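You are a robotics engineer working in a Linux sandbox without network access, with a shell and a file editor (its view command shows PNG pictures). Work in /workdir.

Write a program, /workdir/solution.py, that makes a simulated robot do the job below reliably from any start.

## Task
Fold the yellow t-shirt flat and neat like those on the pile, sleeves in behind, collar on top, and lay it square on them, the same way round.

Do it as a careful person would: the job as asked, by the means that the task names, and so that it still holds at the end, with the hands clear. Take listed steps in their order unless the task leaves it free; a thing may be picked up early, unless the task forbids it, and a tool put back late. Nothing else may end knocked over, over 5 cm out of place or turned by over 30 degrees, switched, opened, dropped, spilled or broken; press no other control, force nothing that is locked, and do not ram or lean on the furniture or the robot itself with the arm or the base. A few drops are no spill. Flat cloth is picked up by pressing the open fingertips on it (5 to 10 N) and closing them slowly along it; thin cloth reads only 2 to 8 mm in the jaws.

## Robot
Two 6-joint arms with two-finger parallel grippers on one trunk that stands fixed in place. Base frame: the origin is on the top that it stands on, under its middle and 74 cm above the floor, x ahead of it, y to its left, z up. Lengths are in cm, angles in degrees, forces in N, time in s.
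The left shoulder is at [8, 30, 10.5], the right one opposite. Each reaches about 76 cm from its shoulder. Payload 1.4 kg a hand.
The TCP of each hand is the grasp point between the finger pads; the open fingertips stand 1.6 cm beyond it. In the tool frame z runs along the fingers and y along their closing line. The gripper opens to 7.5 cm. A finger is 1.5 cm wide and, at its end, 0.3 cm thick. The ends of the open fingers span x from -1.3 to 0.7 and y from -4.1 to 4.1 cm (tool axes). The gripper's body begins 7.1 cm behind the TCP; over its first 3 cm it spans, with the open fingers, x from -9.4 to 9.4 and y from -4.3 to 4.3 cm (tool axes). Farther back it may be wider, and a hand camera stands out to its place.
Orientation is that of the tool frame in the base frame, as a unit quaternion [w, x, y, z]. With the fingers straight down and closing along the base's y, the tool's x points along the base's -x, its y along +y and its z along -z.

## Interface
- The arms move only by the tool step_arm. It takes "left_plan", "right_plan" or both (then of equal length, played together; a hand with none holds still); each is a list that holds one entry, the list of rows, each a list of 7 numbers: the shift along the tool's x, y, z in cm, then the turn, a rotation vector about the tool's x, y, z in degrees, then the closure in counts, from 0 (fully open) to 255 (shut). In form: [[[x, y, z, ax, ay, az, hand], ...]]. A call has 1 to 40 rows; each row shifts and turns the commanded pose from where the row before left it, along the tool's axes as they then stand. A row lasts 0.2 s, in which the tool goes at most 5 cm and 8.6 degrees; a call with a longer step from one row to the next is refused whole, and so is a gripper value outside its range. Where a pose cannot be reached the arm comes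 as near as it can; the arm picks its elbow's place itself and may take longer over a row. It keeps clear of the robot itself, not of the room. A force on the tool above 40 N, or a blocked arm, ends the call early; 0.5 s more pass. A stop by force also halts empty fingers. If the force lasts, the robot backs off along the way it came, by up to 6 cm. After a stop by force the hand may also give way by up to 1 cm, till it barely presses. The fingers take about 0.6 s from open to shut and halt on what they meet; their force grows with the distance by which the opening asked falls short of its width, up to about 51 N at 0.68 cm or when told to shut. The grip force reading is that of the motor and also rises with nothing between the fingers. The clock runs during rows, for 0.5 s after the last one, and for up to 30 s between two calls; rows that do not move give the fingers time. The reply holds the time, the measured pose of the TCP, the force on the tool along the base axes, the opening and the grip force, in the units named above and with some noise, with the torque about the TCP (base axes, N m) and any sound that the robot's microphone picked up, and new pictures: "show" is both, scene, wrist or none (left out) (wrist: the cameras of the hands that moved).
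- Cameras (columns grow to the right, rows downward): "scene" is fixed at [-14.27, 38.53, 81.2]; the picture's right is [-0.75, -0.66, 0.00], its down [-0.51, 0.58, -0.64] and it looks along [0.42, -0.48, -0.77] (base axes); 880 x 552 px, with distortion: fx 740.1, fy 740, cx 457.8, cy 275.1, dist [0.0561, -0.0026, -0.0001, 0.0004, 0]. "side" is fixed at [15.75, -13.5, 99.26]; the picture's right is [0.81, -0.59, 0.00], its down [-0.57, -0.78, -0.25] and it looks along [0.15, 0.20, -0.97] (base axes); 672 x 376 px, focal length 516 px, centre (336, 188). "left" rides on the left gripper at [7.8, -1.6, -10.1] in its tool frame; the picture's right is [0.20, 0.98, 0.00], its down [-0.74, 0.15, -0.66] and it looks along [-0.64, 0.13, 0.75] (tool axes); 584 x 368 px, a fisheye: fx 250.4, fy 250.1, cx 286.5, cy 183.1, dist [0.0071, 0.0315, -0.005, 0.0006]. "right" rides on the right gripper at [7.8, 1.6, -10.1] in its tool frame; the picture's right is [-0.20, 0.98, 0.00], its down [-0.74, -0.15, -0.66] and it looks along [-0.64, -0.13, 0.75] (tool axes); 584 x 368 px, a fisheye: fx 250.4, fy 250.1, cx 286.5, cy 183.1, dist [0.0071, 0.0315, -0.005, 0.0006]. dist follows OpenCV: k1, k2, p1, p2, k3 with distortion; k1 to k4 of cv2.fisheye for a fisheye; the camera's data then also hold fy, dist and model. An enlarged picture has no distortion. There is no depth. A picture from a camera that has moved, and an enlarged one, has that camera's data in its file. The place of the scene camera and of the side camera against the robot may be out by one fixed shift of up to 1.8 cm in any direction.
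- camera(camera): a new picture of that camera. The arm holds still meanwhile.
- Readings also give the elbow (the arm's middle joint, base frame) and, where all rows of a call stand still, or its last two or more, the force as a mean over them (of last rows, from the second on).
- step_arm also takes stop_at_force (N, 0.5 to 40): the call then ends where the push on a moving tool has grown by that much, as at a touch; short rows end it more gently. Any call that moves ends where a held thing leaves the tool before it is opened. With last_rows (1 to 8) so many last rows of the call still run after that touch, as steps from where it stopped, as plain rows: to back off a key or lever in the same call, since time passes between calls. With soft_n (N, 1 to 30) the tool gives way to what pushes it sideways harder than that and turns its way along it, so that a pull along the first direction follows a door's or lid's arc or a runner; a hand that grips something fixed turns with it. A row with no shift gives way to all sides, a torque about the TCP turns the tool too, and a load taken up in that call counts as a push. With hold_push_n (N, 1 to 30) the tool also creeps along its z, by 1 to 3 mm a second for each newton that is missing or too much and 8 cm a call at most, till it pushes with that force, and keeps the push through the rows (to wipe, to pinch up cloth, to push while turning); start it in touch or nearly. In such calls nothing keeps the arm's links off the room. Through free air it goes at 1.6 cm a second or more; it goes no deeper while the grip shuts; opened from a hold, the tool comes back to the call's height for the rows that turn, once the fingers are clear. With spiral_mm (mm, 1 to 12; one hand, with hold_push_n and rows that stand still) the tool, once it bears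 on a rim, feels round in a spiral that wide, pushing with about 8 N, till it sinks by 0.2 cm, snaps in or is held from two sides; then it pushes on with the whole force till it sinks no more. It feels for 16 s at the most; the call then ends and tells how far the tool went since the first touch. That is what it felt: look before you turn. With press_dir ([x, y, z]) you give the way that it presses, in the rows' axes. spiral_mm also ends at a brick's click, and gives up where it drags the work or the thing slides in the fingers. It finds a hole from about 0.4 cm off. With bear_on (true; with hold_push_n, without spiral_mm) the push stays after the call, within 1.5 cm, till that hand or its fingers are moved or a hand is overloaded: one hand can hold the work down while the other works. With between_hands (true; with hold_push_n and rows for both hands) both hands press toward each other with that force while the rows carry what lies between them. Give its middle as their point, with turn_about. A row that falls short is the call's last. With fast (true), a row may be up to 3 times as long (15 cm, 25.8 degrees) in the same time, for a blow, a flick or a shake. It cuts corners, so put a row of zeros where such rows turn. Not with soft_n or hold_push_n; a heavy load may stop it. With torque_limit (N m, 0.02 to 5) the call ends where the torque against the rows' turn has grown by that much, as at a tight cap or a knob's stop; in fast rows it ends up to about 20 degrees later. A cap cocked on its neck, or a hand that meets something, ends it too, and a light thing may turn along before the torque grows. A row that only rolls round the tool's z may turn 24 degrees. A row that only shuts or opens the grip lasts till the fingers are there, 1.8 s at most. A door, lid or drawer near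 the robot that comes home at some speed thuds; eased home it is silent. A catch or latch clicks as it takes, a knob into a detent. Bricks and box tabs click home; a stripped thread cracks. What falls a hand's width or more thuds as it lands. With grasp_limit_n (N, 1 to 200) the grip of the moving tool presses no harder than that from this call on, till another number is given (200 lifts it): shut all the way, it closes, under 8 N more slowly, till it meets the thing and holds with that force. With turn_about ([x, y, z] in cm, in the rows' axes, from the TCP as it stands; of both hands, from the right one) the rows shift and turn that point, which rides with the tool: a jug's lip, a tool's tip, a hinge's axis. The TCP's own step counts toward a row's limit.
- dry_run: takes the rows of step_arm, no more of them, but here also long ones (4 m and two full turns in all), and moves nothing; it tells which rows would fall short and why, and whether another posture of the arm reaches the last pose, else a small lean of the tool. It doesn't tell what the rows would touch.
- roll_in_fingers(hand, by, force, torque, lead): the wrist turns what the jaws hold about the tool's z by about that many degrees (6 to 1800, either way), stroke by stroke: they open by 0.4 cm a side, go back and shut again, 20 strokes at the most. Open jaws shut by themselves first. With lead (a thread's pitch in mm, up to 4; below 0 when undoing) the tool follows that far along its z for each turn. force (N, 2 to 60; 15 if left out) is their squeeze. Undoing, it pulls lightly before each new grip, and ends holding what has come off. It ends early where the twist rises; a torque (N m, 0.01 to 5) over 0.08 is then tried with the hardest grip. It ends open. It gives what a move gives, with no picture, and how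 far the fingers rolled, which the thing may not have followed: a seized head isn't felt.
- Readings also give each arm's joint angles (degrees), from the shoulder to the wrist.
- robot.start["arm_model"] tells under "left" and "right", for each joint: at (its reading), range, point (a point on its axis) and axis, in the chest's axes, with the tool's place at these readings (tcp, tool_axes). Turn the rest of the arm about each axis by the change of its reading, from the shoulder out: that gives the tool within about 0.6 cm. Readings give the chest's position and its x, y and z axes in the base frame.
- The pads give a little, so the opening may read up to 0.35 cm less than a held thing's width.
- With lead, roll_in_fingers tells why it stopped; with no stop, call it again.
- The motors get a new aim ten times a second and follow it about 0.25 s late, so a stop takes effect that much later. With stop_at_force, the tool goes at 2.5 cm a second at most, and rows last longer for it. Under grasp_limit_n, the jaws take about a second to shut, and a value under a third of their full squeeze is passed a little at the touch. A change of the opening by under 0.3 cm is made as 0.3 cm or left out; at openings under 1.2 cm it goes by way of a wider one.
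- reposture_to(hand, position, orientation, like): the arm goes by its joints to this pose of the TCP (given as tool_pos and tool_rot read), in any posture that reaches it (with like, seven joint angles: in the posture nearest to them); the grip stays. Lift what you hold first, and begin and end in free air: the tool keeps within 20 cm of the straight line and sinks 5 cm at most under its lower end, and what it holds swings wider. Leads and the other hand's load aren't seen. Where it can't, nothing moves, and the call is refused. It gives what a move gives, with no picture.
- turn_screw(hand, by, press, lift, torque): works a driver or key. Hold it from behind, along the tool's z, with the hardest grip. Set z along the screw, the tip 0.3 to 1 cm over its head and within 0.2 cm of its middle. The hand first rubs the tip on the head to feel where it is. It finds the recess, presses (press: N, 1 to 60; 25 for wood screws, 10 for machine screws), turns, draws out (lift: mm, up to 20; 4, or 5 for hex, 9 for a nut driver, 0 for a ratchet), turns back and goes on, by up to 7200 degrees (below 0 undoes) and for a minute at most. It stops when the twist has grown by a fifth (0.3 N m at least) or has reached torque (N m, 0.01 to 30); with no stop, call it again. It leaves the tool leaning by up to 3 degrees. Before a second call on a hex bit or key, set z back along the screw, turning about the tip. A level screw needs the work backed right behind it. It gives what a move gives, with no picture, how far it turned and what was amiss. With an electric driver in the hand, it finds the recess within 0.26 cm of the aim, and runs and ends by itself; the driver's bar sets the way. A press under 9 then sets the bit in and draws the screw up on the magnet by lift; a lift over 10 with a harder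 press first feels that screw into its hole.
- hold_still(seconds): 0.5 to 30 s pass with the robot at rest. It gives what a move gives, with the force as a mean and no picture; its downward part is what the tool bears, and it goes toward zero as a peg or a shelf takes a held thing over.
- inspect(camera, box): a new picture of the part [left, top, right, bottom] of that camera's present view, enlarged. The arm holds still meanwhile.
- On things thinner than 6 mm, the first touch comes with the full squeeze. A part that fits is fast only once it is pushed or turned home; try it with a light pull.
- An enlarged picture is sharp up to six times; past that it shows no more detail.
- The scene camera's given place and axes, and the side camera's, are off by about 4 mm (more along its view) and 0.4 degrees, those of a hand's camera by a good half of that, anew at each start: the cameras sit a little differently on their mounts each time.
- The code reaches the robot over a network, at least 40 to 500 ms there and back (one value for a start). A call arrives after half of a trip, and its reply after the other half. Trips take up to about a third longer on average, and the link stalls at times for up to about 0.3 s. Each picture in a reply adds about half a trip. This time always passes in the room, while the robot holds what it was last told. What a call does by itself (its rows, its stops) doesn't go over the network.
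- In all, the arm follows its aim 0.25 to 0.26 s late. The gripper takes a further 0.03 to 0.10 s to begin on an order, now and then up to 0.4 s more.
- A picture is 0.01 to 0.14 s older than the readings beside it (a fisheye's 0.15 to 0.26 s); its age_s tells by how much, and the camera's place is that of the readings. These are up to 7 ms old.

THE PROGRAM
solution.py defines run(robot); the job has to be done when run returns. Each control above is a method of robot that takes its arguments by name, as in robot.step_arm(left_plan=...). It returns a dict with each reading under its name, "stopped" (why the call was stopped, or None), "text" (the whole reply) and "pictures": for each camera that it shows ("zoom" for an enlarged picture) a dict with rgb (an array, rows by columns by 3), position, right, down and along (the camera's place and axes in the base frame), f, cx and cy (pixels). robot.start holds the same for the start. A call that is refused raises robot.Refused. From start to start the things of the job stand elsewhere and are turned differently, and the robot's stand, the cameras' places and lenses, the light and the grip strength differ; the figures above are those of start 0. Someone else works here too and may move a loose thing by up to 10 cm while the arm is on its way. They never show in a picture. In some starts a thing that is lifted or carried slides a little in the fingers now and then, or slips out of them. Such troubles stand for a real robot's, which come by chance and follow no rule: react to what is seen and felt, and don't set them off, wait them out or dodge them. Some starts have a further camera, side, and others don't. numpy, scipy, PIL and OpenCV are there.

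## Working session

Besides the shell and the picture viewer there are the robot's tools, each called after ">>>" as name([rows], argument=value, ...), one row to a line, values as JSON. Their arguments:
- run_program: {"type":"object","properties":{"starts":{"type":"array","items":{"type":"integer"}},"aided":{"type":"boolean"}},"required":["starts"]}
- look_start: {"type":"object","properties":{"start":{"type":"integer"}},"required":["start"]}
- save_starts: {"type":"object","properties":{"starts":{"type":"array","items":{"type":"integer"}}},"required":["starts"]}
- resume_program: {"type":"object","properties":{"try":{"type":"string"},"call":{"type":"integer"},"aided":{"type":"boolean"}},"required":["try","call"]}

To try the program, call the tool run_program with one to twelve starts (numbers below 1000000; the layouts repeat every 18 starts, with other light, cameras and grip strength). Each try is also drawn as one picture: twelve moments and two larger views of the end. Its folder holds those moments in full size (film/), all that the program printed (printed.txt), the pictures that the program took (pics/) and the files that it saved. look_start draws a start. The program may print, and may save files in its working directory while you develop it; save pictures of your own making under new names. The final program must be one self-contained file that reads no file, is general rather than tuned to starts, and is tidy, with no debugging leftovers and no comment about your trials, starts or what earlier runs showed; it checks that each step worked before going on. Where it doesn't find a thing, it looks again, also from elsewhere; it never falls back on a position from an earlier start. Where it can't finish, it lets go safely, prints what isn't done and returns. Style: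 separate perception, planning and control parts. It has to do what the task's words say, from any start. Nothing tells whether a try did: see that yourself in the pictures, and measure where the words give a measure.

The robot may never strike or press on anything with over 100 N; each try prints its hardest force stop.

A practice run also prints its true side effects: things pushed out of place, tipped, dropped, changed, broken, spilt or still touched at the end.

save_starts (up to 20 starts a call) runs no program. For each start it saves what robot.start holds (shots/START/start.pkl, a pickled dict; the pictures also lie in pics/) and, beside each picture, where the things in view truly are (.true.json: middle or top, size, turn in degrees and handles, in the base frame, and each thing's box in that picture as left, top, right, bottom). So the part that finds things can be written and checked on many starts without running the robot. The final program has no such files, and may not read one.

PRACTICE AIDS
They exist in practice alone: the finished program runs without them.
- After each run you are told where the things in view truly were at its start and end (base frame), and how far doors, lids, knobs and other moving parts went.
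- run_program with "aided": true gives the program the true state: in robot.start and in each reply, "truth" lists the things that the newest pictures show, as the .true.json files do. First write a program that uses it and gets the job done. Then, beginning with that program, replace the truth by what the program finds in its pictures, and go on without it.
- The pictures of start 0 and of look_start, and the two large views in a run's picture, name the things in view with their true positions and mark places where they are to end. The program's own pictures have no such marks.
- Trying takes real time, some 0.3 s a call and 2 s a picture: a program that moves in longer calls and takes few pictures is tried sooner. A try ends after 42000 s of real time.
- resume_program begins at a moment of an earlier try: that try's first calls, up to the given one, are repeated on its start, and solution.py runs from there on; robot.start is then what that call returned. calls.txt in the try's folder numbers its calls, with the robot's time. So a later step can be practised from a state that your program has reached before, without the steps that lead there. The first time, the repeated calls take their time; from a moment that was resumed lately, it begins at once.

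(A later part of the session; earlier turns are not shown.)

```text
    left aim [ 40. -15.   1.] err [-0.18 -0.02  0.97] [-0.6  0.2 -0. ] w 7.5 F [1.0, -2.1, 5.1] q [52.9, 59.7, 0.0, 40.0, 54.8, 89.6, 0.2]
t=30.4 rows 5 sim 1.5 real 2 None []
    left aim [ 40. -15.   1.] err [-0.19 -0.05  0.93] [-0.6  0.2 -0. ] w 7.5 F [-3.6, 4.1, 5.0] q [53.0, 59.8, 0.0, 39.9, 54.8, 89.6, 0.3]
t=31.8 rows 1 sim 1.4 real 1 None []
    left aim [ 40. -15.   1.] err [-0.4  -0.43  0.9 ] [-1.2  0.5 -0.3] w 0.0 F [-6.1, 7.8, 0.7] q [53.2, 60.4, 0.0, 39.0, 55.0, 89.0, 0.5]
t=32.9 rows 2 sim 1.1 real 1 None []
    left aim [ 40. -15.  10.] err [ 0.22 -0.91 -1.77] [-0.7  0.4 -0.2] w 0.0 F [0.4, -0.2, -1.7] q [53.1, 60.0, 0.0, 26.5, 63.3, 89.3, 0.4]
t=34.5 rows 4 sim 1.6 real 1 None []
    left aim [40. 15. 40.] err [ 1.   -0.66  0.81] [-1.5 -4.4  1.6] w 0.0 F [-1.4, 0.6, -0.3] q [25.1, 5.4, 0.0, 46.0, 69.1, 92.7, 1.2]
t=35.3 rows 1 sim 0.8 real 1 None []
    left aim [40. 15. 40.] err [ 0.1  -0.48 -0.15] [-0.7 -1.4  0.8] w 0.0 F [-1.4, 0.7, -1.9] q [25.0, 5.4, 0.0, 45.9, 72.2, 91.6, 1.2]
t=36.9 rows 5 sim 1.6 real 1 None []
    left aim [ 40. -15.  20.] err [-0.06  0.27 -1.45] [1.3 1.2 1.1] w 0.0 F [-3.6, 3.6, -4.3] q [52.9, 40.5, 0.0, 43.5, 52.8, 90.7, 0.9]
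t=37.7 rows 1 sim 0.8 real 1 None []
    left aim [ 40. -15.  20.] err [-0.09  0.07 -1.04] [0.9 0.9 0.7] w 0.0 F [-2.5, 3.2, -3.3] q [53.1, 40.5, 0.0, 42.8, 52.8, 90.5, 0.7]
1798964254.4675512

start 8: the program ran to its end; ended at 45 s after 29 calls; force stops 0; side effects: none; picture: runs/004_start8/film.png
truly, at the start (base frame, cm): yellow t-shirt middle [21.7, 1.7, 3.6], its own corners (two of the hem, then the upper outer ends) [[22.6, 2.3, 2.4], [22.3, 3.1, 0.1], [18.5, -1.9, 0.1], [22.9, 11.9, 0.1]], the middle of its top edge [15.6, 5.2, 0.5], 18% lying open; folded teal t-shirt middle [29.6, 50.5, 3.1], turned 111.0 degrees; folded red t-shirt middle [29.4, 51.2, 1.0], turned 108.0 degrees
truly, at the end (base frame, cm): yellow t-shirt middle [21.7, 1.7, 3.6], its own corners (two of the hem, then the upper outer ends) [[22.6, 2.3, 2.4], [22.3, 3.1, 0.1], [18.5, -1.9, 0.1], [22.9, 11.9, 0.1]], the middle of its top edge [15.6, 5.2, 0.5], 18% lying open
 82.9, 90.3, 0.6]
t=27.4 rows 9 sim 2.7 real 2 None []
    left aim [ 45. -15.  15.] err [-0.59  0.26  0.66] [-0.5  0.7  0.2] w 7.5 F [-4.8, 6.3, -2.4] q [49.1, 45.5, 0.0, 42.6, 47.0, 89.5, 0.7]
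t=29.0 rows 3 sim 1.6 real 2 None []
    left aim [ 40. -15.   3.] err [ 0.19 -0.06  0.58] [-1.  -0.3  0.2] w 7.5 F [-5.8, 7.6, -2.3] q [52.7, 60.6, 0.0, 34.8, 58.5, 89.6, 0.2]
t=30.1 rows 1 sim 1.1 real 1 None []
    left aim [ 40. -15.   3.] err [ 0.17 -0.09  1.12] [-1.2 -0.3  0.2] w 7.5 F [-4.1, 5.8, -1.1] q [52.7, 60.7, 0.0, 33.4, 59.6, 89.6, 0.2]
t=31.1 rows 1 sim 1.0 real 1 None []
    left aim [ 40.  -15.    2.5] err [ 0.12 -0.03  1.39] [-1.1 -0.3  0.3] w 7.5 F [-0.2, -0.4, 0.7] q [52.7, 60.7, 0.0, 34.0, 59.4, 89.6, 0.3]
t=32.3 rows 1 sim 1.2 real 1 None []
    left aim [ 40. -15.   2.] err [0.03 0.05 1.09] [-0.7  0.1  0.3] w 7.49 F [2.1, -1.1, 6.7] q [52.7, 60.7, 0.0, 35.8, 58.1, 89.6, 0.3]
t=33.4 rows 1 sim 1.1 real 1 None []
    left aim [ 40.  -15.    1.5] err [0.03 0.06 1.58] [-0.7  0.1  0.3] w 7.49 F [3.6, -4.2, 7.0] q [52.7, 60.4, 0.0, 36.2, 57.8, 89.5, 0.3]
t=34.4 rows 1 sim 1.0 real 1 None []
    left aim [ 40. -15.   1.] err [-0.01  0.09  2.05] [-0.9  0.   0.2] w 7.49 F [2.9, -3.1, 8.5] q [52.7, 59.7, 0.0, 37.7, 56.9, 89.5, 0.2]
t=36.2 rows 5 sim 1.8 real 1 None []
    left aim [ 40. -15.   1.] err [-0.02  0.08  2.05] [-0.9 -0.1  0.2] w 7.49 F [2.6, -3.1, 8.1] q [52.7, 59.6, 0.0, 37.9, 56.7, 89.5, 0.2]
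t=37.9 rows 1 sim 1.7 real 2 None []
    left aim [ 40. -15.   1.] err [-0.36 -0.48  2.01] [-2.2  0.4 -0.2] w 0.0 F [0.4, -0.8, 4.8] q [53.0, 59.3, 0.0, 38.8, 55.4, 88.5, 0.5]
t=39.1 rows 2 sim 1.2 real 1 None []
    left aim [ 40. -15.  10.] err [ 0.25 -0.68 -0.86] [-1.  -0.3 -0.2] w 0.0 F [0.2, 0.3, -0.7] q [53.0, 58.7, 0.0, 27.0, 63.4, 89.6, 0.1]
t=40.8 rows 4 sim 1.7 real 1 None []
    left aim [40. 15. 40.] err [0.78 0.12 1.41] [-1.3 -3.8  1.5] w 0.0 F [-1.5, 0.4, -0.1] q [23.7, 7.3, 0.0, 40.6, 73.1, 91.3, 0.4]
t=41.8 rows 1 sim 1.0 real 1 None []
    left aim [40. 15. 40.] err [-0.07  0.29  0.61] [-0.6 -1.   0.6] w 0.0 F [-1.0, -0.3, -1.4] q [23.5, 7.4, 0.0, 40.3, 76.1, 90.2, 0.3]
t=43.6 rows 5 sim 1.8 real 2 None []
    left aim [ 40. -15.  20.] err [ 0.02  0.49 -0.56] [0.3 0.5 1.1] w 0.0 F [-3.5, 3.1, -4.7] q [52.6, 39.1, 0.0, 44.5, 52.0, 90.4, 0.7]
t=44.6 rows 1 sim 1.0 real 1 None []
    left aim [ 40. -15.  20.] err [-0.02  0.31  0.16] [-0.4 -0.   0.8] w 0.0 F [-2.4, 3.5, -2.0] q [52.8, 39.2, 0.0, 43.1, 52.4, 90.2, 0.5]
1798964277.2411761

start 13: the program ran to its end; ended at 40 s after 29 calls; force stops 0; side effects: none; picture: runs/004_start13/film.png
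truly, at the start (base frame, cm): yellow t-shirt middle [25.9, 9.7, 3.6], its own corners (two of the hem, then the upper outer ends) [[26.0, 10.7, 2.4], [25.2, 11.0, 0.1], [26.3, 4.9, 0.1], [19.2, 17.5, 0.1]], the middle of its top edge [19.1, 7.6, 0.5], 18% lying open; folded teal t-shirt middle [30.0, 35.5, 3.1], turned 110.0 degrees; folded red t-shirt middle [29.7, 36.1, 1.0], turned 107.0 degrees
truly, at the end (base frame, cm): yellow t-shirt middle [25.9, 9.7, 3.6], its own corners (two of the hem, then the upper outer ends) [[26.0, 10.7, 2.4], [25.2, 11.0, 0.1], [26.3, 4.9, 0.1], [19.2, 17.5, 0.1]], the middle of its top edge [19.1, 7.6, 0.5], 18% lying open
 4.9, 0.0, 83.3, 83.0, 90.5, 1.4]
t=24.8 rows 9 sim 2.7 real 2 None []
    left aim [ 45. -15.  15.] err [-0.82  0.41  0.55] [-0.2  1.4  0.2] w 7.5 F [-4.6, 5.5, -3.9] q [49.2, 45.3, 0.0, 42.9, 47.5, 89.4, 1.0]
t=26.0 rows 3 sim 1.2 real 2 None []
    left aim [ 40. -15.   3.] err [ 0.08  0.25 -0.13] [-0.4  0.3  0.3] w 7.5 F [-5.5, 6.8, -2.4] q [52.6, 60.5, 0.0, 36.4, 57.9, 89.6, 0.2]
t=26.9 rows 1 sim 0.9 real 1 None []
    left aim [ 40. -15.   3.] err [0.1  0.18 0.17] [-0.6  0.2  0.3] w 7.5 F [-4.6, 5.8, -0.8] q [52.6, 60.5, 0.0, 35.8, 58.3, 89.6, 0.2]
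t=27.8 rows 1 sim 0.9 real 1 None []
    left aim [ 40.  -15.    2.5] err [0.06 0.21 0.66] [-0.6  0.2  0.3] w 7.5 F [-0.9, 1.1, 0.2] q [52.6, 60.2, 0.0, 36.3, 58.0, 89.6, 0.2]
t=28.6 rows 1 sim 0.8 real 1 None []
    left aim [ 40. -15.   2.] err [0.13 0.08 1.18] [-0.8 -0.1  0.2] w 7.5 F [1.1, 0.7, 1.0] q [52.6, 60.2, 0.0, 36.5, 57.6, 89.7, 0.2]
t=29.7 rows 1 sim 1.1 real 1 None []
    left aim [ 40.  -15.    1.5] err [0.06 0.18 0.83] [-0.6  0.1  0.4] w 7.5 F [1.9, -1.2, 0.5] q [52.7, 59.8, 0.0, 39.1, 55.7, 89.7, 0.2]
t=30.6 rows 1 sim 0.9 real 1 None []
    left aim [ 40. -15.   1.] err [0.08 0.13 0.98] [-0.6  0.1  0.4] w 7.5 F [1.7, -0.6, 1.1] q [52.7, 59.7, 0.0, 40.1, 54.7, 89.7, 0.3]
t=32.2 rows 5 sim 1.6 real 1 None []
    left aim [ 40. -15.   1.] err [ 0.25 -0.11  0.92] [-0.9 -0.4  0.4] w 7.48 F [-4.7, 7.1, 3.3] q [52.8, 60.2, 0.0, 39.4, 54.4, 89.9, 0.3]
t=33.7 rows 1 sim 1.5 real 1 None []
    left aim [ 40. -15.   1.] err [1.17 0.18 0.78] [-0.1 -2.1  1. ] w 0.0 F [-4.4, 9.2, 3.6] q [52.3, 60.8, 0.0, 38.6, 54.1, 91.6, -0.3]
t=34.7 rows 2 sim 1.0 real 1 None []
    left aim [ 40. -15.  10.] err [ 1.49 -1.37  0.46] [-3.1 -3.3  0.3] w 0.0 F [-0.1, 0.6, 2.5] q [52.8, 61.0, 0.0, 20.6, 64.0, 90.7, -0.3]
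t=36.4 rows 4 sim 1.7 real 1 None []
    left aim [40. 15. 40.] err [ 1.57 -0.59 -0.1 ] [-1.4 -3.7  1.7] w 0.0 F [-0.3, 0.5, 0.4] q [24.5, 4.9, 0.0, 49.0, 67.2, 92.1, 1.1]
t=37.3 rows 1 sim 0.9 real 1 None []
    left aim [40. 15. 40.] err [ 0.6  -0.49 -0.93] [-0.6 -0.9  0.7] w 0.0 F [-2.2, -0.3, -3.8] q [24.4, 4.9, 0.0, 48.7, 70.4, 90.9, 0.9]
t=39.1 rows 5 sim 1.8 real 1 None []
    left aim [ 40. -15.  20.] err [ 0.04 -0.3  -2.23] [1.1 1.3 1. ] w 0.0 F [-3.4, 4.5, -2.6] q [53.2, 41.3, 0.0, 44.1, 51.2, 90.6, 1.1]
t=39.9 rows 1 sim 0.8 real 1 None []
    left aim [ 40. -15.  20.] err [ 0.12 -0.42 -1.82] [0.7 0.7 0.8] w 0.0 F [-3.0, 3.6, -3.0] q [53.2, 41.4, 0.0, 43.4, 51.3, 90.6, 0.9]
1798964259.5415483

start 14: the program ran to its end; ended at 38 s after 29 calls; force stops 0; side effects: none; picture: runs/004_start14/film.png
truly, at the start (base frame, cm): yellow t-shirt middle [27.5, 13.2, 3.6], its own corners (two of the hem, then the upper outer ends) [[28.0, 14.1, 2.4], [27.3, 14.7, 0.1], [26.5, 8.5, 0.1], [23.6, 22.6, 0.1]], the middle of its top edge [20.5, 13.3, 0.5], 18% lying open; folded teal t-shirt middle [21.2, 49.9, 3.1], turned 103.0 degrees; folded red t-shirt middle [21.0, 50.1, 1.0], turned 101.0 degrees
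truly, at the end (base frame, cm): yellow t-shirt middle [27.5, 13.2, 3.6], its own corners (two of the hem, then the upper outer ends) [[28.0, 14.1, 2.4], [27.3, 14.7, 0.1], [26.5, 8.5, 0.1], [23.6, 22.6, 0.1]], the middle of its top edge [20.5, 13.3, 0.5], 18% lying open
, 82.8, 90.5, 0.5]
t=23.5 rows 9 sim 2.6 real 2 None []
    left aim [ 45. -15.  15.] err [-0.74  0.22  0.53] [-0.3  1.4  0.1] w 7.49 F [-5.0, 5.9, -3.3] q [49.2, 46.1, 0.0, 41.5, 48.0, 89.3, 1.1]
t=25.0 rows 3 sim 1.5 real 2 None []
    left aim [ 40. -15.   3.] err [ 0.19 -0.13  0.74] [-1.2 -0.3  0.5] w 7.49 F [-3.9, 6.6, -1.4] q [52.8, 61.0, 0.0, 33.8, 59.1, 89.8, 0.5]
t=25.8 rows 1 sim 0.8 real 1 None []
    left aim [ 40. -15.   3.] err [ 0.21 -0.15  0.96] [-1.3 -0.5  0.6] w 7.49 F [-3.9, 6.0, -1.1] q [52.8, 61.0, 0.0, 33.3, 59.4, 89.8, 0.5]
t=26.6 rows 1 sim 0.8 real 1 None []
    left aim [ 40.  -15.    2.5] err [ 0.12 -0.05  1.27] [-1.  -0.4  0.6] w 7.49 F [1.3, -1.3, 1.0] q [52.8, 60.7, 0.0, 34.2, 59.1, 89.8, 0.5]
t=27.4 rows 1 sim 0.8 real 1 None []
    left aim [ 40. -15.   2.] err [0.03 0.06 1.19] [-0.6 -0.1  0.4] w 7.49 F [0.4, -1.0, 1.4] q [52.8, 60.6, 0.0, 35.6, 58.3, 89.8, 0.5]
t=28.2 rows 1 sim 0.8 real 1 None []
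    left aim [ 40.  -15.    1.5] err [0.03 0.05 1.08] [-0.6  0.1  0.6] w 7.49 F [0.7, -1.1, 1.2] q [52.8, 60.5, 0.0, 37.2, 57.0, 89.8, 0.5]
t=29.0 rows 1 sim 0.8 real 1 None []
    left aim [ 40. -15.   1.] err [0.03 0.06 0.99] [-0.4  0.1  0.6] w 7.49 F [0.5, -1.4, 1.6] q [52.8, 60.4, 0.0, 38.8, 55.6, 89.8, 0.5]
t=30.6 rows 5 sim 1.6 real 1 None []
    left aim [ 40. -15.   1.] err [ 0.21 -0.22  0.56] [-0.5  0.   0.4] w 7.49 F [-6.2, 8.1, 2.4] q [52.8, 61.5, 0.0, 37.6, 55.5, 89.8, 0.4]
t=31.9 rows 1 sim 1.3 real 1 None []
    left aim [ 40. -15.   1.] err [-0.46 -0.97  0.42] [-1.7  1.  -0.5] w 0.0 F [-3.7, 2.7, 2.2] q [53.4, 61.9, 0.0, 37.2, 55.2, 88.4, 0.6]
t=33.0 rows 2 sim 1.1 real 1 None []
    left aim [ 40. -15.  10.] err [ 0.55 -1.21 -2.82] [-0.4  0.7  0. ] w 0.0 F [1.6, -1.4, -1.4] q [53.0, 62.8, 0.0, 23.4, 63.9, 89.4, 0.5]
t=34.7 rows 4 sim 1.7 real 1 None []
    left aim [40. 15. 40.] err [ 0.99 -0.31 -0.06] [-1.4 -3.1  1.2] w 0.0 F [-1.6, 0.6, -2.7] q [24.1, 4.5, 0.0, 48.8, 68.5, 91.3, 0.8]
t=35.4 rows 1 sim 0.7 real 1 None []
    left aim [40. 15. 40.] err [ 0.54 -0.21 -0.89] [-0.5 -0.9  0.7] w 0.0 F [-2.3, 0.3, -3.9] q [24.0, 4.7, 0.0, 48.7, 70.6, 90.7, 0.7]
t=37.0 rows 5 sim 1.6 real 1 None []
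    left aim [ 40. -15.  20.] err [ 0.43 -0.29 -2.22] [0.9 1.2 1.1] w 0.0 F [-3.7, 3.9, -4.2] q [52.8, 42.0, 0.0, 43.0, 51.5, 90.4, 0.9]
t=37.8 rows 1 sim 0.8 real 1 None []
    left aim [ 40. -15.  20.] err [ 0.4  -0.58 -1.71] [0.3 0.7 0.6] w 0.0 F [-3.4, 3.0, -1.9] q [52.9, 42.1, 0.0, 42.1, 51.5, 90.2, 0.8]
1798964258.759228

start 16: the program ran to its end; ended at 42 s after 29 calls; force stops 0; side effects: none; picture: runs/004_start16/film.png
truly, at the start (base frame, cm): yellow t-shirt middle [25.1, 10.5, 3.6], its own corners (two of the hem, then the upper outer ends) [[25.4, 11.5, 2.4], [24.7, 12.0, 0.1], [24.5, 5.7, 0.1], [20.2, 19.5, 0.1]], the middle of its top edge [18.0, 9.9, 0.5], 18% lying open; folded teal t-shirt middle [28.2, 37.3, 3.1], turned 85.0 degrees; folded red t-shirt middle [28.4, 38.6, 1.0], turned 82.0 degrees
truly, at the end (base frame, cm): yellow t-shirt middle [25.1, 10.5, 3.6], its own corners (two of the hem, then the upper outer ends) [[25.4, 11.5, 2.4], [24.7, 12.0, 0.1], [24.5, 5.7, 0.1], [20.2, 19.5, 0.1]], the middle of its top edge [18.0, 9.9, 0.5], 18% lying open
0, 83.7, 82.4, 90.8, 0.7]
t=25.6 rows 9 sim 2.5 real 2 None []
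    left aim [ 45. -15.  15.] err [-0.6   0.39  0.26] [-0.3  1.5  0. ] w 7.5 F [-4.7, 4.9, -1.3] q [48.9, 45.8, 0.0, 42.7, 47.3, 89.1, 0.8]
t=26.9 rows 3 sim 1.3 real 1 None []
    left aim [ 40. -15.   3.] err [ 0.2  -0.23  0.15] [-1.3  0.1  0.2] w 7.5 F [-5.1, 6.5, -3.5] q [52.7, 61.3, 0.0, 34.5, 58.3, 89.2, 0.3]
t=28.0 rows 1 sim 1.1 real 1 None []
    left aim [ 40. -15.   3.] err [ 0.14 -0.16  0.61] [-1.3  0.1  0.2] w 7.5 F [-3.5, 5.0, -2.0] q [52.7, 61.4, 0.0, 33.2, 59.5, 89.3, 0.3]
t=28.9 rows 1 sim 0.9 real 1 None []
    left aim [ 40.  -15.    2.5] err [ 0.   -0.03  0.61] [-0.6  0.6  0.2] w 7.5 F [1.9, -2.1, 1.0] q [52.7, 61.7, 0.0, 33.7, 59.5, 89.3, 0.3]
t=29.8 rows 1 sim 0.9 real 1 None []
    left aim [ 40. -15.   2.] err [ 0.02 -0.04  0.67] [-0.4  0.5  0.2] w 7.5 F [2.9, -5.2, 5.7] q [52.7, 61.5, 0.0, 34.9, 58.4, 89.4, 0.3]
t=30.9 rows 1 sim 1.1 real 1 None []
    left aim [ 40.  -15.    1.5] err [0.02 0.   1.14] [-0.7  0.1  0.3] w 7.5 F [2.7, -4.9, 5.9] q [52.7, 60.6, 0.0, 36.9, 57.0, 89.6, 0.3]
t=31.8 rows 1 sim 0.9 real 1 None []
    left aim [ 40. -15.   1.] err [ 0.03 -0.01  1.59] [-0.7 -0.2  0.3] w 7.5 F [2.2, -4.1, 7.3] q [52.9, 60.1, 0.0, 38.1, 56.2, 89.9, 0.3]
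t=33.5 rows 5 sim 1.7 real 1 None []
    left aim [ 40. -15.   1.] err [0.04 0.   1.58] [-0.7 -0.2  0.3] w 7.5 F [2.4, -4.0, 8.1] q [52.8, 60.0, 0.0, 38.3, 56.1, 89.9, 0.3]
t=35.0 rows 1 sim 1.5 real 1 None []
    left aim [ 40. -15.   1.] err [ 0.21 -0.25  1.58] [-1.3 -0.8  0.3] w 0.0 F [2.8, -4.1, 8.1] q [52.9, 59.8, 0.0, 38.8, 54.9, 89.9, 0.3]
t=36.2 rows 2 sim 1.2 real 1 None []
    left aim [ 40. -15.  10.] err [ 0.53 -0.44 -0.85] [-0.8 -0.4  0.3] w 0.0 F [0.9, -1.0, -0.2] q [52.7, 58.3, 0.0, 27.8, 63.0, 89.9, 0.2]
t=38.1 rows 4 sim 1.9 real 1 None []
    left aim [40. 15. 40.] err [0.09 0.22 0.78] [-0.9 -2.1  1.1] w 0.0 F [-1.6, 0.2, -2.6] q [23.8, 6.3, 0.0, 42.3, 74.1, 90.9, 0.5]
t=39.0 rows 1 sim 0.9 real 1 None []
    left aim [40. 15. 40.] err [-0.12  0.21  0.43] [-0.6 -1.2  0.7] w 0.0 F [-2.7, 0.9, -3.1] q [23.8, 6.4, 0.0, 42.3, 74.9, 90.5, 0.4]
t=40.7 rows 5 sim 1.7 real 1 None []
    left aim [ 40. -15.  20.] err [ 0.23  0.33 -0.74] [0.4 0.6 1.3] w 0.0 F [-2.7, 3.6, -4.9] q [52.6, 40.2, 0.0, 43.0, 52.5, 90.4, 0.8]
t=41.6 rows 1 sim 0.9 real 1 None []
    left aim [ 40. -15.  20.] err [ 0.19  0.2  -0.5 ] [0.1 0.4 0.9] w 0.0 F [-3.1, 3.7, -3.4] q [52.7, 40.2, 0.0, 42.6, 52.5, 90.3, 0.7]
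1798964280.9685352

start 18: the program ran to its end; ended at 38 s after 29 calls; force stops 0; side effects: none; picture: runs/004_start18/film.png
truly, at the start (base frame, cm): yellow t-shirt middle [24.2, 17.5, 3.6], its own corners (two of the hem, then the upper outer ends) [[24.3, 18.5, 2.4], [23.5, 18.8, 0.1], [24.7, 12.7, 0.1], [17.4, 25.2, 0.1]], the middle of its top edge [17.5, 15.3, 0.5], 18% lying open; folded teal t-shirt middle [24.0, 51.3, 3.1], turned 87.0 degrees; folded red t-shirt middle [24.2, 52.4, 1.0], turned 85.0 degrees
truly, at the end (base frame, cm): yellow t-shirt middle [24.2, 17.5, 3.6], its own corners (two of the hem, then the upper outer ends) [[24.3, 18.5, 2.4], [23.5, 18.8, 0.1], [24.7, 12.7, 0.1], [17.4, 25.2, 0.1]], the middle of its top edge [17.5, 15.3, 0.5], 18% lying open
91.0, 0.8]
t=24.3 rows 9 sim 2.4 real 2 None []
    left aim [ 45. -15.  15.] err [-0.66  0.22  0.2 ] [-0.3  1.4  0.1] w 7.51 F [-4.5, 4.6, -2.4] q [49.1, 45.8, 0.0, 42.9, 46.9, 89.2, 1.0]
t=25.5 rows 3 sim 1.2 real 2 None []
    left aim [ 40. -15.   3.] err [ 0.15 -0.38 -0.19] [-1.3  0.   0.4] w 7.51 F [-3.7, 4.3, -0.8] q [52.8, 61.4, 0.0, 35.0, 57.5, 89.4, 0.6]
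t=26.4 rows 1 sim 0.9 real 1 None []
    left aim [ 40. -15.   3.] err [ 0.07 -0.25 -0.23] [-1.   0.1  0.4] w 7.51 F [-3.2, 4.5, -1.6] q [52.8, 61.4, 0.0, 35.0, 57.9, 89.5, 0.6]
t=27.2 rows 1 sim 0.8 real 1 None []
    left aim [ 40.  -15.    2.5] err [ 0.01 -0.17  0.04] [-0.7  0.4  0.4] w 7.51 F [3.3, -3.6, 5.0] q [52.8, 61.6, 0.0, 35.2, 58.0, 89.5, 0.6]
t=28.0 rows 1 sim 0.8 real 1 None []
    left aim [ 40. -15.   2.] err [-0.02 -0.18  0.52] [-0.8  0.3  0.4] w 7.51 F [3.0, -3.7, 5.4] q [52.9, 61.0, 0.0, 36.4, 57.1, 89.5, 0.6]
t=28.9 rows 1 sim 0.9 real 1 None []
    left aim [ 40.  -15.    1.5] err [-0.04 -0.18  0.99] [-1.   0.1  0.4] w 7.51 F [4.0, -4.1, 6.6] q [52.9, 60.4, 0.0, 37.7, 56.2, 89.5, 0.6]
t=29.7 rows 1 sim 0.8 real 1 None []
    left aim [ 40. -15.   1.] err [-0.01 -0.13  1.46] [-1.2  0.1  0.4] w 7.47 F [3.6, -5.1, 6.9] q [52.8, 59.8, 0.0, 38.9, 55.3, 89.5, 0.6]
t=31.3 rows 5 sim 1.6 real 1 None []
    left aim [ 40. -15.   1.] err [-0.03 -0.14  1.45] [-1.2 -0.   0.4] w 7.47 F [2.5, -2.1, 7.5] q [52.8, 59.6, 0.0, 39.3, 55.0, 89.5, 0.6]
t=32.5 rows 1 sim 1.2 real 1 None []
    left aim [ 40. -15.   1.] err [-0.06 -0.16  1.42] [-1.2 -0.1  0.3] w 0.0 F [-2.9, 4.2, 1.4] q [52.9, 59.6, 0.0, 39.5, 54.9, 89.5, 0.5]
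t=33.5 rows 2 sim 1.0 real 1 None []
    left aim [ 40. -15.  10.] err [ 0.56 -0.74 -0.25] [-1.8 -0.7  0.3] w 0.0 F [-0.4, 0.2, 0.5] q [52.8, 58.2, 0.0, 27.0, 62.9, 89.6, 0.4]
t=35.0 rows 4 sim 1.5 real 1 None []
    left aim [40. 15. 40.] err [ 0.64 -0.01  1.57] [-1.6 -4.4  1.5] w 0.0 F [-0.8, 0.2, 0.7] q [24.2, 6.4, 0.0, 42.0, 72.0, 91.9, 0.7]
t=35.8 rows 1 sim 0.8 real 1 None []
    left aim [40. 15. 40.] err [-0.3   0.13  0.52] [-0.6 -1.2  0.7] w 0.0 F [-1.8, 0.1, -1.7] q [24.1, 6.4, 0.0, 42.0, 75.2, 90.8, 0.6]
t=37.5 rows 5 sim 1.7 real 1 None []
    left aim [ 40. -15.  20.] err [-0.12  0.34 -0.89] [0.7 0.8 1.1] w 0.0 F [-4.1, 3.2, -4.0] q [53.0, 39.5, 0.0, 44.5, 52.0, 90.7, 0.9]
t=38.3 rows 1 sim 0.8 real 1 None []
    left aim [ 40. -15.  20.] err [-0.1   0.14 -0.43] [0.1 0.1 0.7] w 0.0 F [-2.4, 2.3, -2.3] q [53.0, 39.5, 0.0, 43.7, 52.0, 90.5, 0.6]
1798964258.0411236

start 19: the program ran to its end; ended at 38 s after 29 calls; force stops 0; side effects: none; picture: runs/004_start19/film.png
truly, at the start (base frame, cm): yellow t-shirt middle [21.8, 1.8, 3.6], its own corners (two of the hem, then the upper outer ends) [[22.5, 2.5, 2.4], [22.0, 3.2, 0.1], [19.4, -2.4, 0.1], [20.8, 11.9, 0.1]], the middle of its top edge [15.1, 3.9, 0.5], 18% lying open; folded teal t-shirt middle [29.3, 37.1, 3.1], turned 97.0 degrees; folded red t-shirt middle [29.1, 37.5, 1.0], turned 94.0 degrees
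truly, at the end (base frame, cm): yellow t-shirt middle [21.8, 1.8, 3.6], its own corners (two of the hem, then the upper outer ends) [[22.5, 2.5, 2.4], [22.0, 3.2, 0.1], [19.4, -2.4, 0.1], [20.8, 11.9, 0.1]], the middle of its top edge [15.1, 3.9, 0.5], 18% lying open
90.6, 1.0]
t=23.8 rows 9 sim 2.5 real 2 None []
    left aim [ 45. -15.  15.] err [-0.76  0.74  0.28] [-0.5  1.4  0.1] w 7.49 F [-4.9, 4.4, -2.6] q [48.8, 43.6, 0.0, 46.6, 45.2, 89.0, 0.9]
t=25.0 rows 3 sim 1.2 real 1 None []
    left aim [ 40. -15.   3.] err [-0.38  0.25  0.34] [-0.9  0.   0.2] w 7.49 F [-5.5, 6.4, -3.1] q [52.9, 58.0, 0.0, 40.3, 55.9, 89.6, 0.3]
t=25.8 rows 1 sim 0.8 real 1 None []
    left aim [ 40. -15.   3.] err [-0.3   0.12  0.96] [-1.3 -0.3  0. ] w 7.49 F [-2.4, 4.0, -0.6] q [52.9, 58.2, 0.0, 38.7, 56.9, 89.6, 0.3]
t=26.6 rows 1 sim 0.8 real 1 None []
    left aim [ 40.  -15.    2.5] err [-0.32  0.1   1.44] [-1.3 -0.3  0. ] w 7.49 F [-1.1, 2.1, 0.4] q [53.0, 58.2, 0.0, 38.8, 56.9, 89.6, 0.3]
t=27.4 rows 1 sim 0.8 real 1 None []
    left aim [ 40. -15.   2.] err [-0.24  0.01  1.82] [-1.5 -0.4  0.1] w 7.49 F [0.1, -0.1, 1.6] q [53.0, 58.3, 0.0, 38.9, 56.5, 89.6, 0.3]
t=28.2 rows 1 sim 0.8 real 1 None []
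    left aim [ 40.  -15.    1.5] err [-0.2  -0.08  1.77] [-1.4 -0.4  0.1] w 7.49 F [0.0, -0.3, 1.5] q [53.0, 58.6, 0.0, 39.4, 55.7, 89.6, 0.4]
t=29.1 rows 1 sim 0.9 real 1 None []
    left aim [ 40. -15.   1.] err [-0.18 -0.08  1.7 ] [-1.2 -0.2  0. ] w 7.49 F [0.3, -0.8, 1.6] q [53.0, 58.8, 0.0, 40.4, 54.7, 89.6, 0.4]
t=30.8 rows 5 sim 1.7 real 1 None []
    left aim [ 40. -15.   1.] err [-0.1  -0.18  0.9 ] [-0.9 -0.1  0.1] w 7.49 F [-6.2, 8.1, 2.7] q [53.0, 59.8, 0.0, 40.1, 54.3, 89.7, 0.4]
t=32.0 rows 1 sim 1.2 real 1 None []
    left aim [ 40. -15.   1.] err [ 0.2  -0.35  0.89] [-1.3 -0.7  0.2] w 0.0 F [-5.9, 6.9, 3.3] q [52.9, 60.0, 0.0, 40.0, 53.5, 89.9, 0.3]
t=33.0 rows 2 sim 1.0 real 1 None []
    left aim [ 40. -15.  10.] err [ 0.63 -0.8  -2.71] [-0.1  0.2  0.3] w 0.0 F [0.0, 0.3, -0.8] q [52.9, 59.7, 0.0, 29.1, 61.1, 89.9, 0.2]
t=34.5 rows 4 sim 1.5 real 1 None []
    left aim [40. 15. 40.] err [ 1.52 -0.52  0.73] [-1.8 -4.2  1.8] w 0.0 F [-0.4, 0.2, 1.1] q [24.3, 6.0, 0.0, 45.6, 68.7, 91.9, 1.1]
t=35.3 rows 1 sim 0.8 real 1 None []
    left aim [40. 15. 40.] err [ 0.42 -0.34 -0.32] [-0.8 -0.8  0.8] w 0.0 F [-0.8, -0.2, -2.1] q [24.2, 6.1, 0.0, 45.3, 72.5, 90.7, 1.0]
t=36.9 rows 5 sim 1.6 real 1 None []
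    left aim [ 40. -15.  20.] err [-0.18  0.17 -1.82] [1.3 1.2 1.1] w 0.0 F [-4.1, 3.3, -4.1] q [53.1, 40.0, 0.0, 45.4, 51.4, 90.7, 1.0]
t=37.7 rows 1 sim 0.8 real 1 None []
    left aim [ 40. -15.  20.] err [-0.11 -0.08 -1.16] [0.4 0.6 0.8] w 0.0 F [-2.6, 4.6, -2.6] q [53.2, 40.0, 0.0, 44.3, 51.4, 90.5, 0.9]
1798964279.503749

start 22: the program ran to its end; ended at 38 s after 29 calls; force stops 0; side effects: none; picture: runs/004_start22/film.png
truly, at the start (base frame, cm): yellow t-shirt middle [22.9, 13.6, 3.6], its own corners (two of the hem, then the upper outer ends) [[23.3, 14.5, 2.4], [22.6, 15.0, 0.1], [22.1, 8.8, 0.1], [18.4, 22.8, 0.1]], the middle of its top edge [15.8, 13.2, 0.5], 18% lying open; folded teal t-shirt middle [29.6, 41.6, 3.1], turned 61.0 degrees; folded red t-shirt middle [30.3, 41.8, 1.0], turned 59.0 degrees
truly, at the end (base frame, cm): yellow t-shirt middle [22.9, 13.6, 3.6], its own corners (two of the hem, then the upper outer ends) [[23.3, 14.5, 2.4], [22.6, 15.0, 0.1], [22.1, 8.8, 0.1], [18.4, 22.8, 0.1]], the middle of its top edge [15.8, 13.2, 0.5], 18% lying open
.0, 84.1, 82.6, 90.8, 0.5]
t=23.6 rows 9 sim 2.4 real 2 None []
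    left aim [ 45. -15.  15.] err [-0.47  0.44  0.21] [-0.4  1.6  0.3] w 7.5 F [-4.4, 4.1, -2.2] q [48.8, 45.9, 0.0, 42.7, 47.2, 89.0, 1.1]
t=25.0 rows 3 sim 1.4 real 2 None []
    left aim [ 40. -15.   3.] err [ 0.22 -0.13  0.15] [-1.   0.3  0.6] w 7.5 F [-2.9, 4.4, -0.8] q [52.6, 61.8, 0.0, 33.4, 59.1, 89.4, 0.6]
t=25.9 rows 1 sim 0.9 real 1 None []
    left aim [ 40. -15.   3.] err [ 0.23 -0.13  0.16] [-1.   0.3  0.6] w 7.5 F [0.0, 2.1, 0.3] q [52.6, 61.8, 0.0, 33.4, 59.2, 89.4, 0.6]
t=26.6 rows 1 sim 0.7 real 1 None []
    left aim [ 40.  -15.    2.5] err [ 0.16 -0.05  0.28] [-0.6  0.5  0.6] w 7.5 F [4.6, -6.0, 4.7] q [52.6, 61.8, 0.0, 34.1, 58.8, 89.4, 0.6]
t=27.5 rows 1 sim 0.9 real 1 None []
    left aim [ 40. -15.   2.] err [ 0.14 -0.05  0.76] [-0.8  0.3  0.6] w 7.49 F [3.9, -4.4, 5.2] q [52.6, 61.1, 0.0, 35.6, 57.8, 89.4, 0.6]
t=28.3 rows 1 sim 0.8 real 1 None []
    left aim [ 40.  -15.    1.5] err [ 0.12 -0.04  1.23] [-0.9  0.1  0.6] w 7.49 F [2.8, -5.3, 6.9] q [52.7, 60.5, 0.0, 36.9, 56.9, 89.5, 0.6]
t=29.1 rows 1 sim 0.8 real 1 None []
    left aim [ 40. -15.   1.] err [ 0.1  -0.04  1.71] [-1.1 -0.2  0.6] w 7.49 F [2.6, -2.9, 7.2] q [52.7, 59.8, 0.0, 38.4, 55.8, 89.7, 0.6]
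t=30.6 rows 5 sim 1.5 real 2 None []
    left aim [ 40. -15.   1.] err [ 0.1  -0.03  1.7 ] [-1.2 -0.3  0.6] w 7.49 F [2.8, -3.8, 9.1] q [52.7, 59.6, 0.0, 38.7, 55.6, 89.7, 0.6]
t=31.8 rows 1 sim 1.2 real 1 None []
    left aim [ 40. -15.   1.] err [0.62 0.07 1.6 ] [-0.9 -1.5  0.7] w 0.0 F [-1.9, 2.9, 0.9] q [52.6, 59.6, 0.0, 39.3, 54.6, 90.7, 0.1]
t=32.8 rows 2 sim 1.0 real 1 None []
    left aim [ 40. -15.  10.] err [ 1.3  -0.74  2.1 ] [-3.5 -3.2  0.8] w 0.0 F [-1.9, 3.0, 1.7] q [52.5, 59.0, 0.0, 20.7, 65.4, 90.6, 0.1]
t=34.5 rows 4 sim 1.7 real 1 None []
    left aim [40. 15. 40.] err [1.44 0.03 1.12] [-1.3 -3.8  1.8] w 0.0 F [-1.1, 0.7, 0.9] q [23.4, 7.8, 0.0, 41.2, 72.0, 91.4, 0.6]
t=35.2 rows 1 sim 0.7 real 1 None []
    left aim [40. 15. 40.] err [0.46 0.17 0.18] [-0.6 -0.7  0.9] w 0.0 F [-2.1, 0.6, -3.1] q [23.3, 7.8, 0.0, 41.0, 75.3, 90.1, 0.4]
t=36.9 rows 5 sim 1.7 real 1 None []
    left aim [ 40. -15.  20.] err [ 0.34  0.5  -0.93] [0.7 0.9 1.3] w 0.0 F [-2.7, 2.9, -4.8] q [52.4, 40.4, 0.0, 42.8, 52.9, 90.2, 0.7]
t=37.6 rows 1 sim 0.7 real 1 None []
    left aim [ 40. -15.  20.] err [ 0.28  0.27 -0.48] [0.2 0.4 0.8] w 0.0 F [-2.6, 3.9, -2.6] q [52.5, 40.5, 0.0, 42.0, 52.9, 90.1, 0.4]
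1798964257.579674

start 24: the program ran to its end; ended at 44 s after 29 calls; force stops 0; side effects: none; picture: runs/004_start24/film.png
truly, at the start (base frame, cm): yellow t-shirt middle [27.6, 12.0, 3.6], its own corners (two of the hem, then the upper outer ends) [[28.2, 12.8, 2.4], [27.6, 13.4, 0.1], [25.6, 7.6, 0.1], [25.6, 22.0, 0.1]], the middle of its top edge [20.6, 13.4, 0.5], 18% lying open; folded teal t-shirt middle [22.9, 51.5, 3.1], turned 111.0 degrees; folded red t-shirt middle [22.7, 52.2, 1.0], turned 109.0 degrees
truly, at the end (base frame, cm): yellow t-shirt middle [27.6, 12.0, 3.6], its own corners (two of the hem, then the upper outer ends) [[28.2, 12.8, 2.4], [27.6, 13.4, 0.1], [25.6, 7.6, 0.1], [25.6, 22.0, 0.1]], the middle of its top edge [20.6, 13.4, 0.5], 18% lying open
, 82.9, 90.6, 1.1]
t=27.1 rows 9 sim 2.6 real 2 None []
    left aim [ 45. -15.  15.] err [-0.76  0.33  0.2 ] [ 0.   1.5 -0. ] w 7.5 F [-4.9, 4.3, -3.3] q [49.1, 45.8, 0.0, 42.7, 47.4, 89.1, 0.8]
t=28.5 rows 3 sim 1.4 real 1 None []
    left aim [ 40. -15.   3.] err [-0.16  0.02  0.02] [-0.6 -0.  -0. ] w 7.5 F [-5.0, 5.6, -2.8] q [52.9, 60.1, 0.0, 37.0, 57.4, 89.6, 0.1]
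t=29.6 rows 1 sim 1.1 real 1 None []
    left aim [ 40. -15.   3.] err [-0.1  -0.09  0.6 ] [-0.9 -0.1 -0. ] w 7.5 F [-4.9, 5.9, -1.4] q [52.9, 60.2, 0.0, 35.6, 58.4, 89.6, 0.1]
t=30.6 rows 1 sim 1.0 real 1 None []
    left aim [ 40.  -15.    2.5] err [-0.09 -0.07  1.09] [-1.  -0.2 -0. ] w 7.5 F [-1.7, 1.3, 0.4] q [52.9, 60.1, 0.0, 35.7, 58.3, 89.6, 0.1]
t=31.6 rows 1 sim 1.0 real 1 None []
    left aim [ 40. -15.   2.] err [-0.15  0.03  1.07] [-0.7  0.  -0.1] w 7.5 F [1.6, -1.5, 0.2] q [52.9, 60.0, 0.0, 37.0, 57.4, 89.6, 0.1]
t=32.6 rows 1 sim 1.0 real 1 None []
    left aim [ 40.  -15.    1.5] err [-0.08 -0.04  1.11] [-0.8 -0.1 -0. ] w 7.5 F [1.1, -2.0, 2.0] q [52.9, 60.0, 0.0, 38.2, 56.3, 89.6, 0.1]
t=33.5 rows 1 sim 0.9 real 1 None []
    left aim [ 40. -15.   1.] err [-0.11 -0.06  1.06] [-0.7  0.  -0. ] w 7.5 F [1.5, -1.3, 0.7] q [52.9, 59.9, 0.0, 39.5, 55.1, 89.6, 0.1]
t=35.3 rows 5 sim 1.8 real 1 None []
    left aim [ 40. -15.   1.] err [ 0.02 -0.24  0.89] [-0.8 -0.1 -0. ] w 7.5 F [-6.0, 7.8, 3.3] q [52.9, 60.9, 0.0, 38.0, 55.5, 89.6, 0.1]
t=36.7 rows 1 sim 1.4 real 1 None []
    left aim [ 40. -15.   1.] err [-0.19 -0.86  0.87] [-1.9  0.2 -0.4] w 0.0 F [-3.2, 1.7, 2.5] q [53.2, 61.0, 0.0, 38.1, 54.5, 88.8, 0.3]
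t=37.9 rows 2 sim 1.2 real 1 None []
    left aim [ 40. -15.  10.] err [ 0.53 -1.24 -2.17] [-1.1 -0.  -0.2] w 0.0 F [1.7, -2.5, 0.5] q [53.1, 60.4, 0.0, 26.9, 61.8, 89.4, 0.3]
t=39.7 rows 4 sim 1.8 real 1 None []
    left aim [40. 15. 40.] err [ 1.04 -0.36 -0.4 ] [-0.9 -2.6  1.4] w 0.0 F [-0.7, 0.4, -0.1] q [24.3, 4.5, 0.0, 49.4, 68.4, 91.7, 0.8]
t=40.6 rows 1 sim 0.9 real 1 None []
    left aim [40. 15. 40.] err [ 0.72 -0.28 -0.78] [-0.5 -1.5  1.2] w 0.0 F [1.3, -0.3, 1.7] q [24.3, 4.5, 0.0, 49.4, 69.6, 91.5, 0.8]
t=42.4 rows 5 sim 1.8 real 1 None []
    left aim [ 40. -15.  20.] err [ 0.23  0.15 -2.07] [1.2 1.  1.2] w 0.0 F [-3.1, 3.3, -4.5] q [52.8, 40.5, 0.0, 45.2, 51.0, 90.6, 0.8]
t=43.4 rows 1 sim 1.0 real 1 None []
    left aim [ 40. -15.  20.] err [ 0.2  -0.05 -1.63] [0.8 0.7 0.8] w 0.0 F [-3.1, 3.3, -3.9] q [52.9, 40.5, 0.0, 44.5, 51.0, 90.5, 0.6]
1798964283.3528535
```

```bash
cd /workdir; for d in runs/*; do echo $d $(head -1 $d/printed.txt | cut -c1-100) $(tail -1 $d/printed.txt | cut -c1-30); done; cat runs/*_start4/printed.txt
```

```text
runs/003_start1 ['Refused', 'start'] {'stopped': None, 'text': 'lef
runs/004_start0 /workdir/runs/004_start0 1798964247.1564224 3.13.15 (main, Aug 5 2026, 12:25:43) [GCC 15.3.0] 4.12. 1798964286.0934265
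runs/004_start1 /workdir/runs/004_start1 1798964244.0952106 3.13.15 (main, Aug 5 2026, 12:25:43) [GCC 15.3.0] 4.12. 1798964278.2260873
runs/004_start13 /workdir/runs/004_start13 1798964221.1730773 3.13.15 (main, Aug 5 2026, 12:25:43) [GCC 15.3.0] 4.12 1798964259.5415483
runs/004_start14 /workdir/runs/004_start14 1798964221.6246443 3.13.15 (main, Aug 5 2026, 12:25:43) [GCC 15.3.0] 4.12 1798964258.759228
runs/004_start16 /workdir/runs/004_start16 1798964244.5298395 3.13.15 (main, Aug 5 2026, 12:25:43) [GCC 15.3.0] 4.12 1798964280.9685352
runs/004_start18 /workdir/runs/004_start18 1798964220.9801621 3.13.15 (main, Aug 5 2026, 12:25:43) [GCC 15.3.0] 4.12 1798964258.0411236
runs/004_start19 /workdir/runs/004_start19 1798964245.2835119 3.13.15 (main, Aug 5 2026, 12:25:43) [GCC 15.3.0] 4.12 1798964279.503749
runs/004_start22 /workdir/runs/004_start22 1798964221.2358425 3.13.15 (main, Aug 5 2026, 12:25:43) [GCC 15.3.0] 4.12 1798964257.579674
runs/004_start24 /workdir/runs/004_start24 1798964246.3799467 3.13.15 (main, Aug 5 2026, 12:25:43) [GCC 15.3.0] 4.12 1798964283.3528535
runs/004_start4 /workdir/runs/004_start4 1798964220.6621494 3.13.15 (main, Aug 5 2026, 12:25:43) [GCC 15.3.0] 4.12. 1798964259.3718007
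runs/004_start6 /workdir/runs/004_start6 1798964216.925586 3.13.15 (main, Aug 5 2026, 12:25:43) [GCC 15.3.0] 4.12.0 1798964254.4675512
runs/004_start8 /workdir/runs/004_start8 1798964238.0169315 3.13.15 (main, Aug 5 2026, 12:25:43) [GCC 15.3.0] 4.12. 1798964277.2411761
/workdir/runs/004_start4 1798964220.6621494 3.13.15 (main, Aug  5 2026, 12:25:43) [GCC 15.3.0] 4.12.0
t=1.5 rows 4 sim 1.5 real 2 None []
    left aim [35. 20. 20.] err [ 0.1  -0.24 -0.1 ] [-0.8  0.5  0.4] w 7.5 F [3.0, -1.4, 1.3] q [18.9, 6.3, 0.0, 80.2, 78.8, 89.2, 0.5]
t=2.4 rows 1 sim 0.9 real 1 None []
    left aim [35. 20. 20.] err [ 0.1  -0.24 -0.1 ] [-0.7  0.5  0.4] w 7.5 F [1.9, -0.2, 1.6] q [18.9, 6.3, 0.0, 80.2, 78.8, 89.2, 0.5]
t=4.4 rows 6 sim 2.0 real 2 None []
    left aim [30.  0. 30.] err [ 0.04 -0.26  0.15] [-1.7 -0.1  0.5] w 7.5 F [-2.1, 2.0, -5.1] q [51.2, 14.3, 0.0, 50.0, 79.4, 89.4, 0.9]
t=5.3 rows 1 sim 0.9 real 1 None []
    left aim [30.  0. 30.] err [-0.1  -0.12  0.08] [-1.2  0.2  0.4] w 7.5 F [-1.9, 2.8, -5.0] q [51.2, 14.3, 0.0, 49.9, 80.0, 89.4, 0.7]
t=7.3 rows 6 sim 2.0 real 3 None []
    left aim [30. 10. 50.] err [-0.34 -0.14 -0.78] [1.  1.4 0.1] w 7.5 F [-0.2, -0.2, -1.8] q [41.0, -4.1, 0.0, 39.4, 71.4, 91.1, 0.6]
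t=8.3 rows 1 sim 1.0 real 1 None []
    left aim [30. 10. 50.] err [-0.36 -0.16 -0.66] [0.7 1.2 0.1] w 7.5 F [-1.0, -0.2, -2.9] q [41.0, -4.1, 0.0, 39.2, 71.4, 91.1, 0.6]
t=10.3 rows 5 sim 2.0 real 2 None []
    left aim [30. 20. 65.] err [ 0.15 -0.07 -0.75] [0.9 1.4 0.4] w 7.5 F [-0.5, -1.6, 3.4] q [23.3, -12.3, 0.0, 38.8, 45.2, 90.9, -0.7]
t=11.2 rows 1 sim 0.9 real 1 None []
    left aim [30. 20. 65.] err [-0.02 -0.02 -0.5 ] [0.6 0.8 0.3] w 7.5 F [0.3, -1.0, 1.6] q [23.3, -12.7, 0.0, 39.5, 44.2, 90.9, -0.7]
t=12.9 rows 4 sim 1.7 real 2 None []
    left aim [25. 25. 75.] err [ 0.4   0.21 -0.78] [0.5 1.8 0.9] w 7.5 F [-1.5, -1.3, -0.4] q [14.2, -14.1, 0.0, 36.7, 24.3, 90.2, -0.2]
t=13.8 rows 1 sim 0.9 real 1 None []
    left aim [25. 25. 75.] err [ 0.    0.26 -0.3 ] [0.  0.5 0.8] w 7.5 F [-0.9, -0.3, 2.2] q [14.2, -14.2, 0.0, 36.7, 23.0, 90.2, -0.1]
t=17.1 rows 13 sim 3.3 real 3 None []
    left aim [40. 40. 30.] err [ 0.67 -0.25 -0.2 ] [-1.2 -0.8 -0.1] w 7.5 F [-1.2, -0.8, -3.2] q [-16.3, 7.8, 0.0, 58.7, 78.1, 88.9, 0.7]
t=18.1 rows 1 sim 1.0 real 1 None []
    left aim [40. 40. 30.] err [ 0.44 -0.18 -0.31] [-0.8 -0.2  0.1] w 7.5 F [-2.3, 0.0, -2.5] q [-16.3, 7.8, 0.0, 58.7, 78.6, 89.5, 0.7]
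t=20.0 rows 6 sim 1.9 real 2 None []
    left aim [45. 25. 12.] err [-0.03  0.06 -0.16] [ 0.4 -0.3  0.9] w 7.5 F [-4.8, 0.5, -3.4] q [7.3, 33.2, 0.0, 62.3, 79.1, 90.5, 0.9]
t=20.9 rows 1 sim 0.9 real 1 None []
    left aim [45. 25. 12.] err [-0.18  0.04  0.03] [ 0.4 -0.1  0.9] w 7.5 F [-4.6, 0.5, -2.5] q [7.4, 33.3, 0.0, 61.9, 79.8, 90.5, 0.9]
t=23.0 rows 6 sim 2.1 real 1 None []
    right aim [ 25. -50.  20.] err [ 0.07 -0.37 -0.53] [ 0.4  0.8 -0.6] w 7.5 F [-1.5, 0.5, -1.6] q [-46.7, 4.8, 0.0, 82.6, 83.4, 90.4, 0.4]
t=25.6 rows 9 sim 2.6 real 2 None []
    left aim [ 45. -15.  15.] err [-0.68  0.5   0.25] [-0.3  1.5  0.5] w 7.5 F [-3.9, 4.4, -1.9] q [49.0, 45.1, 0.0, 43.9, 46.7, 89.2, 1.2]
t=26.8 rows 3 sim 1.2 real 2 None []
    left aim [ 40. -15.   3.] err [ 0.02 -0.12  0.32] [-1.4 -0.2  0.4] w 7.5 F [-2.2, 3.3, 0.1] q [52.8, 59.8, 0.0, 37.1, 57.0, 89.4, 0.5]
t=27.8 rows 1 sim 1.0 real 1 None []
    left aim [ 40. -15.   3.] err [-0.03 -0.07  0.3 ] [-1.2 -0.   0.4] w 7.5 F [-0.7, 2.0, -0.8] q [52.8, 59.8, 0.0, 37.1, 57.1, 89.4, 0.5]
t=28.7 rows 1 sim 0.9 real 1 None []
    left aim [ 40.  -15.    2.5] err [-0.1  -0.01  0.67] [-1.1  0.1  0.3] w 7.5 F [2.3, -2.7, 1.2] q [52.8, 59.8, 0.0, 37.2, 57.2, 89.4, 0.5]
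t=29.6 rows 1 sim 0.9 real 1 None []
    left aim [ 40. -15.   2.] err [-0.17  0.07  0.77] [-0.7  0.4  0.3] w 7.5 F [1.9, -1.8, 1.2] q [52.8, 59.9, 0.0, 37.9, 56.9, 89.4, 0.5]
t=30.5 rows 1 sim 0.9 real 1 None []
    left aim [ 40.  -15.    1.5] err [-0.12  0.03  1.23] [-0.8  0.3  0.3] w 7.5 F [2.7, -4.4, 6.4] q [52.8, 59.8, 0.0, 38.3, 56.4, 89.5, 0.5]
t=31.4 rows 1 sim 0.9 real 1 None []
    left aim [ 40. -15.   1.] err [-0.15  0.04  1.69] [-1.  -0.1  0.4] w 7.5 F [2.0, -4.0, 6.9] q [52.9, 59.0, 0.0, 39.9, 55.3, 89.7, 0.5]
t=33.0 rows 5 sim 1.6 real 1 None []
    left aim [ 40. -15.   1.] err [-0.14  0.04  1.67] [-1.  -0.3  0.5] w 7.5 F [2.8, -4.3, 7.2] q [52.9, 58.8, 0.0, 40.3, 54.9, 89.8, 0.5]
t=34.3 rows 1 sim 1.3 real 1 None []
    left aim [ 40. -15.   1.] err [0.23 0.22 1.57] [-0.5 -1.1  0.7] w 0.0 F [-5.2, 6.0, 0.8] q [52.8, 59.0, 0.0, 40.3, 54.6, 90.8, 0.2]
t=35.5 rows 2 sim 1.2 real 1 None []
    left aim [ 40. -15.  10.] err [ 0.89 -0.52  0.57] [-1.9 -1.9  0.6] w 0.0 F [2.4, -3.7, 1.5] q [52.7, 58.0, 0.0, 25.6, 63.7, 90.6, 0.1]
t=37.1 rows 4 sim 1.6 real 1 None []
    left aim [40. 15. 40.] err [1.14 0.02 1.06] [-1.6 -4.1  1.9] w 0.0 F [-0.6, 1.0, 1.0] q [23.7, 6.1, 0.0, 44.0, 70.5, 91.6, 0.8]
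t=38.0 rows 1 sim 0.9 real 1 None []
    left aim [40. 15. 40.] err [0.24 0.15 0.11] [-0.9 -1.2  1. ] w 0.0 F [-1.4, 0.1, -1.5] q [23.5, 6.1, 0.0, 43.9, 73.6, 90.4, 0.7]
t=39.6 rows 5 sim 1.6 real 1 None []
    left aim [ 40. -15.  20.] err [-0.01  0.01 -0.88] [0.5 0.4 1.1] w 0.0 F [-3.7, 3.3, -4.4] q [53.1, 40.5, 0.0, 42.8, 52.5, 90.8, 0.9]
t=40.5 rows 1 sim 0.9 real 1 None []
    left aim [ 40. -15.  20.] err [ 0.01 -0.21 -0.33] [ 0.  -0.   0.8] w 0.0 F [-2.8, 3.0, -2.4] q [53.2, 40.5, 0.0, 41.9, 52.5, 90.7, 0.8]
1798964259.3718007
```

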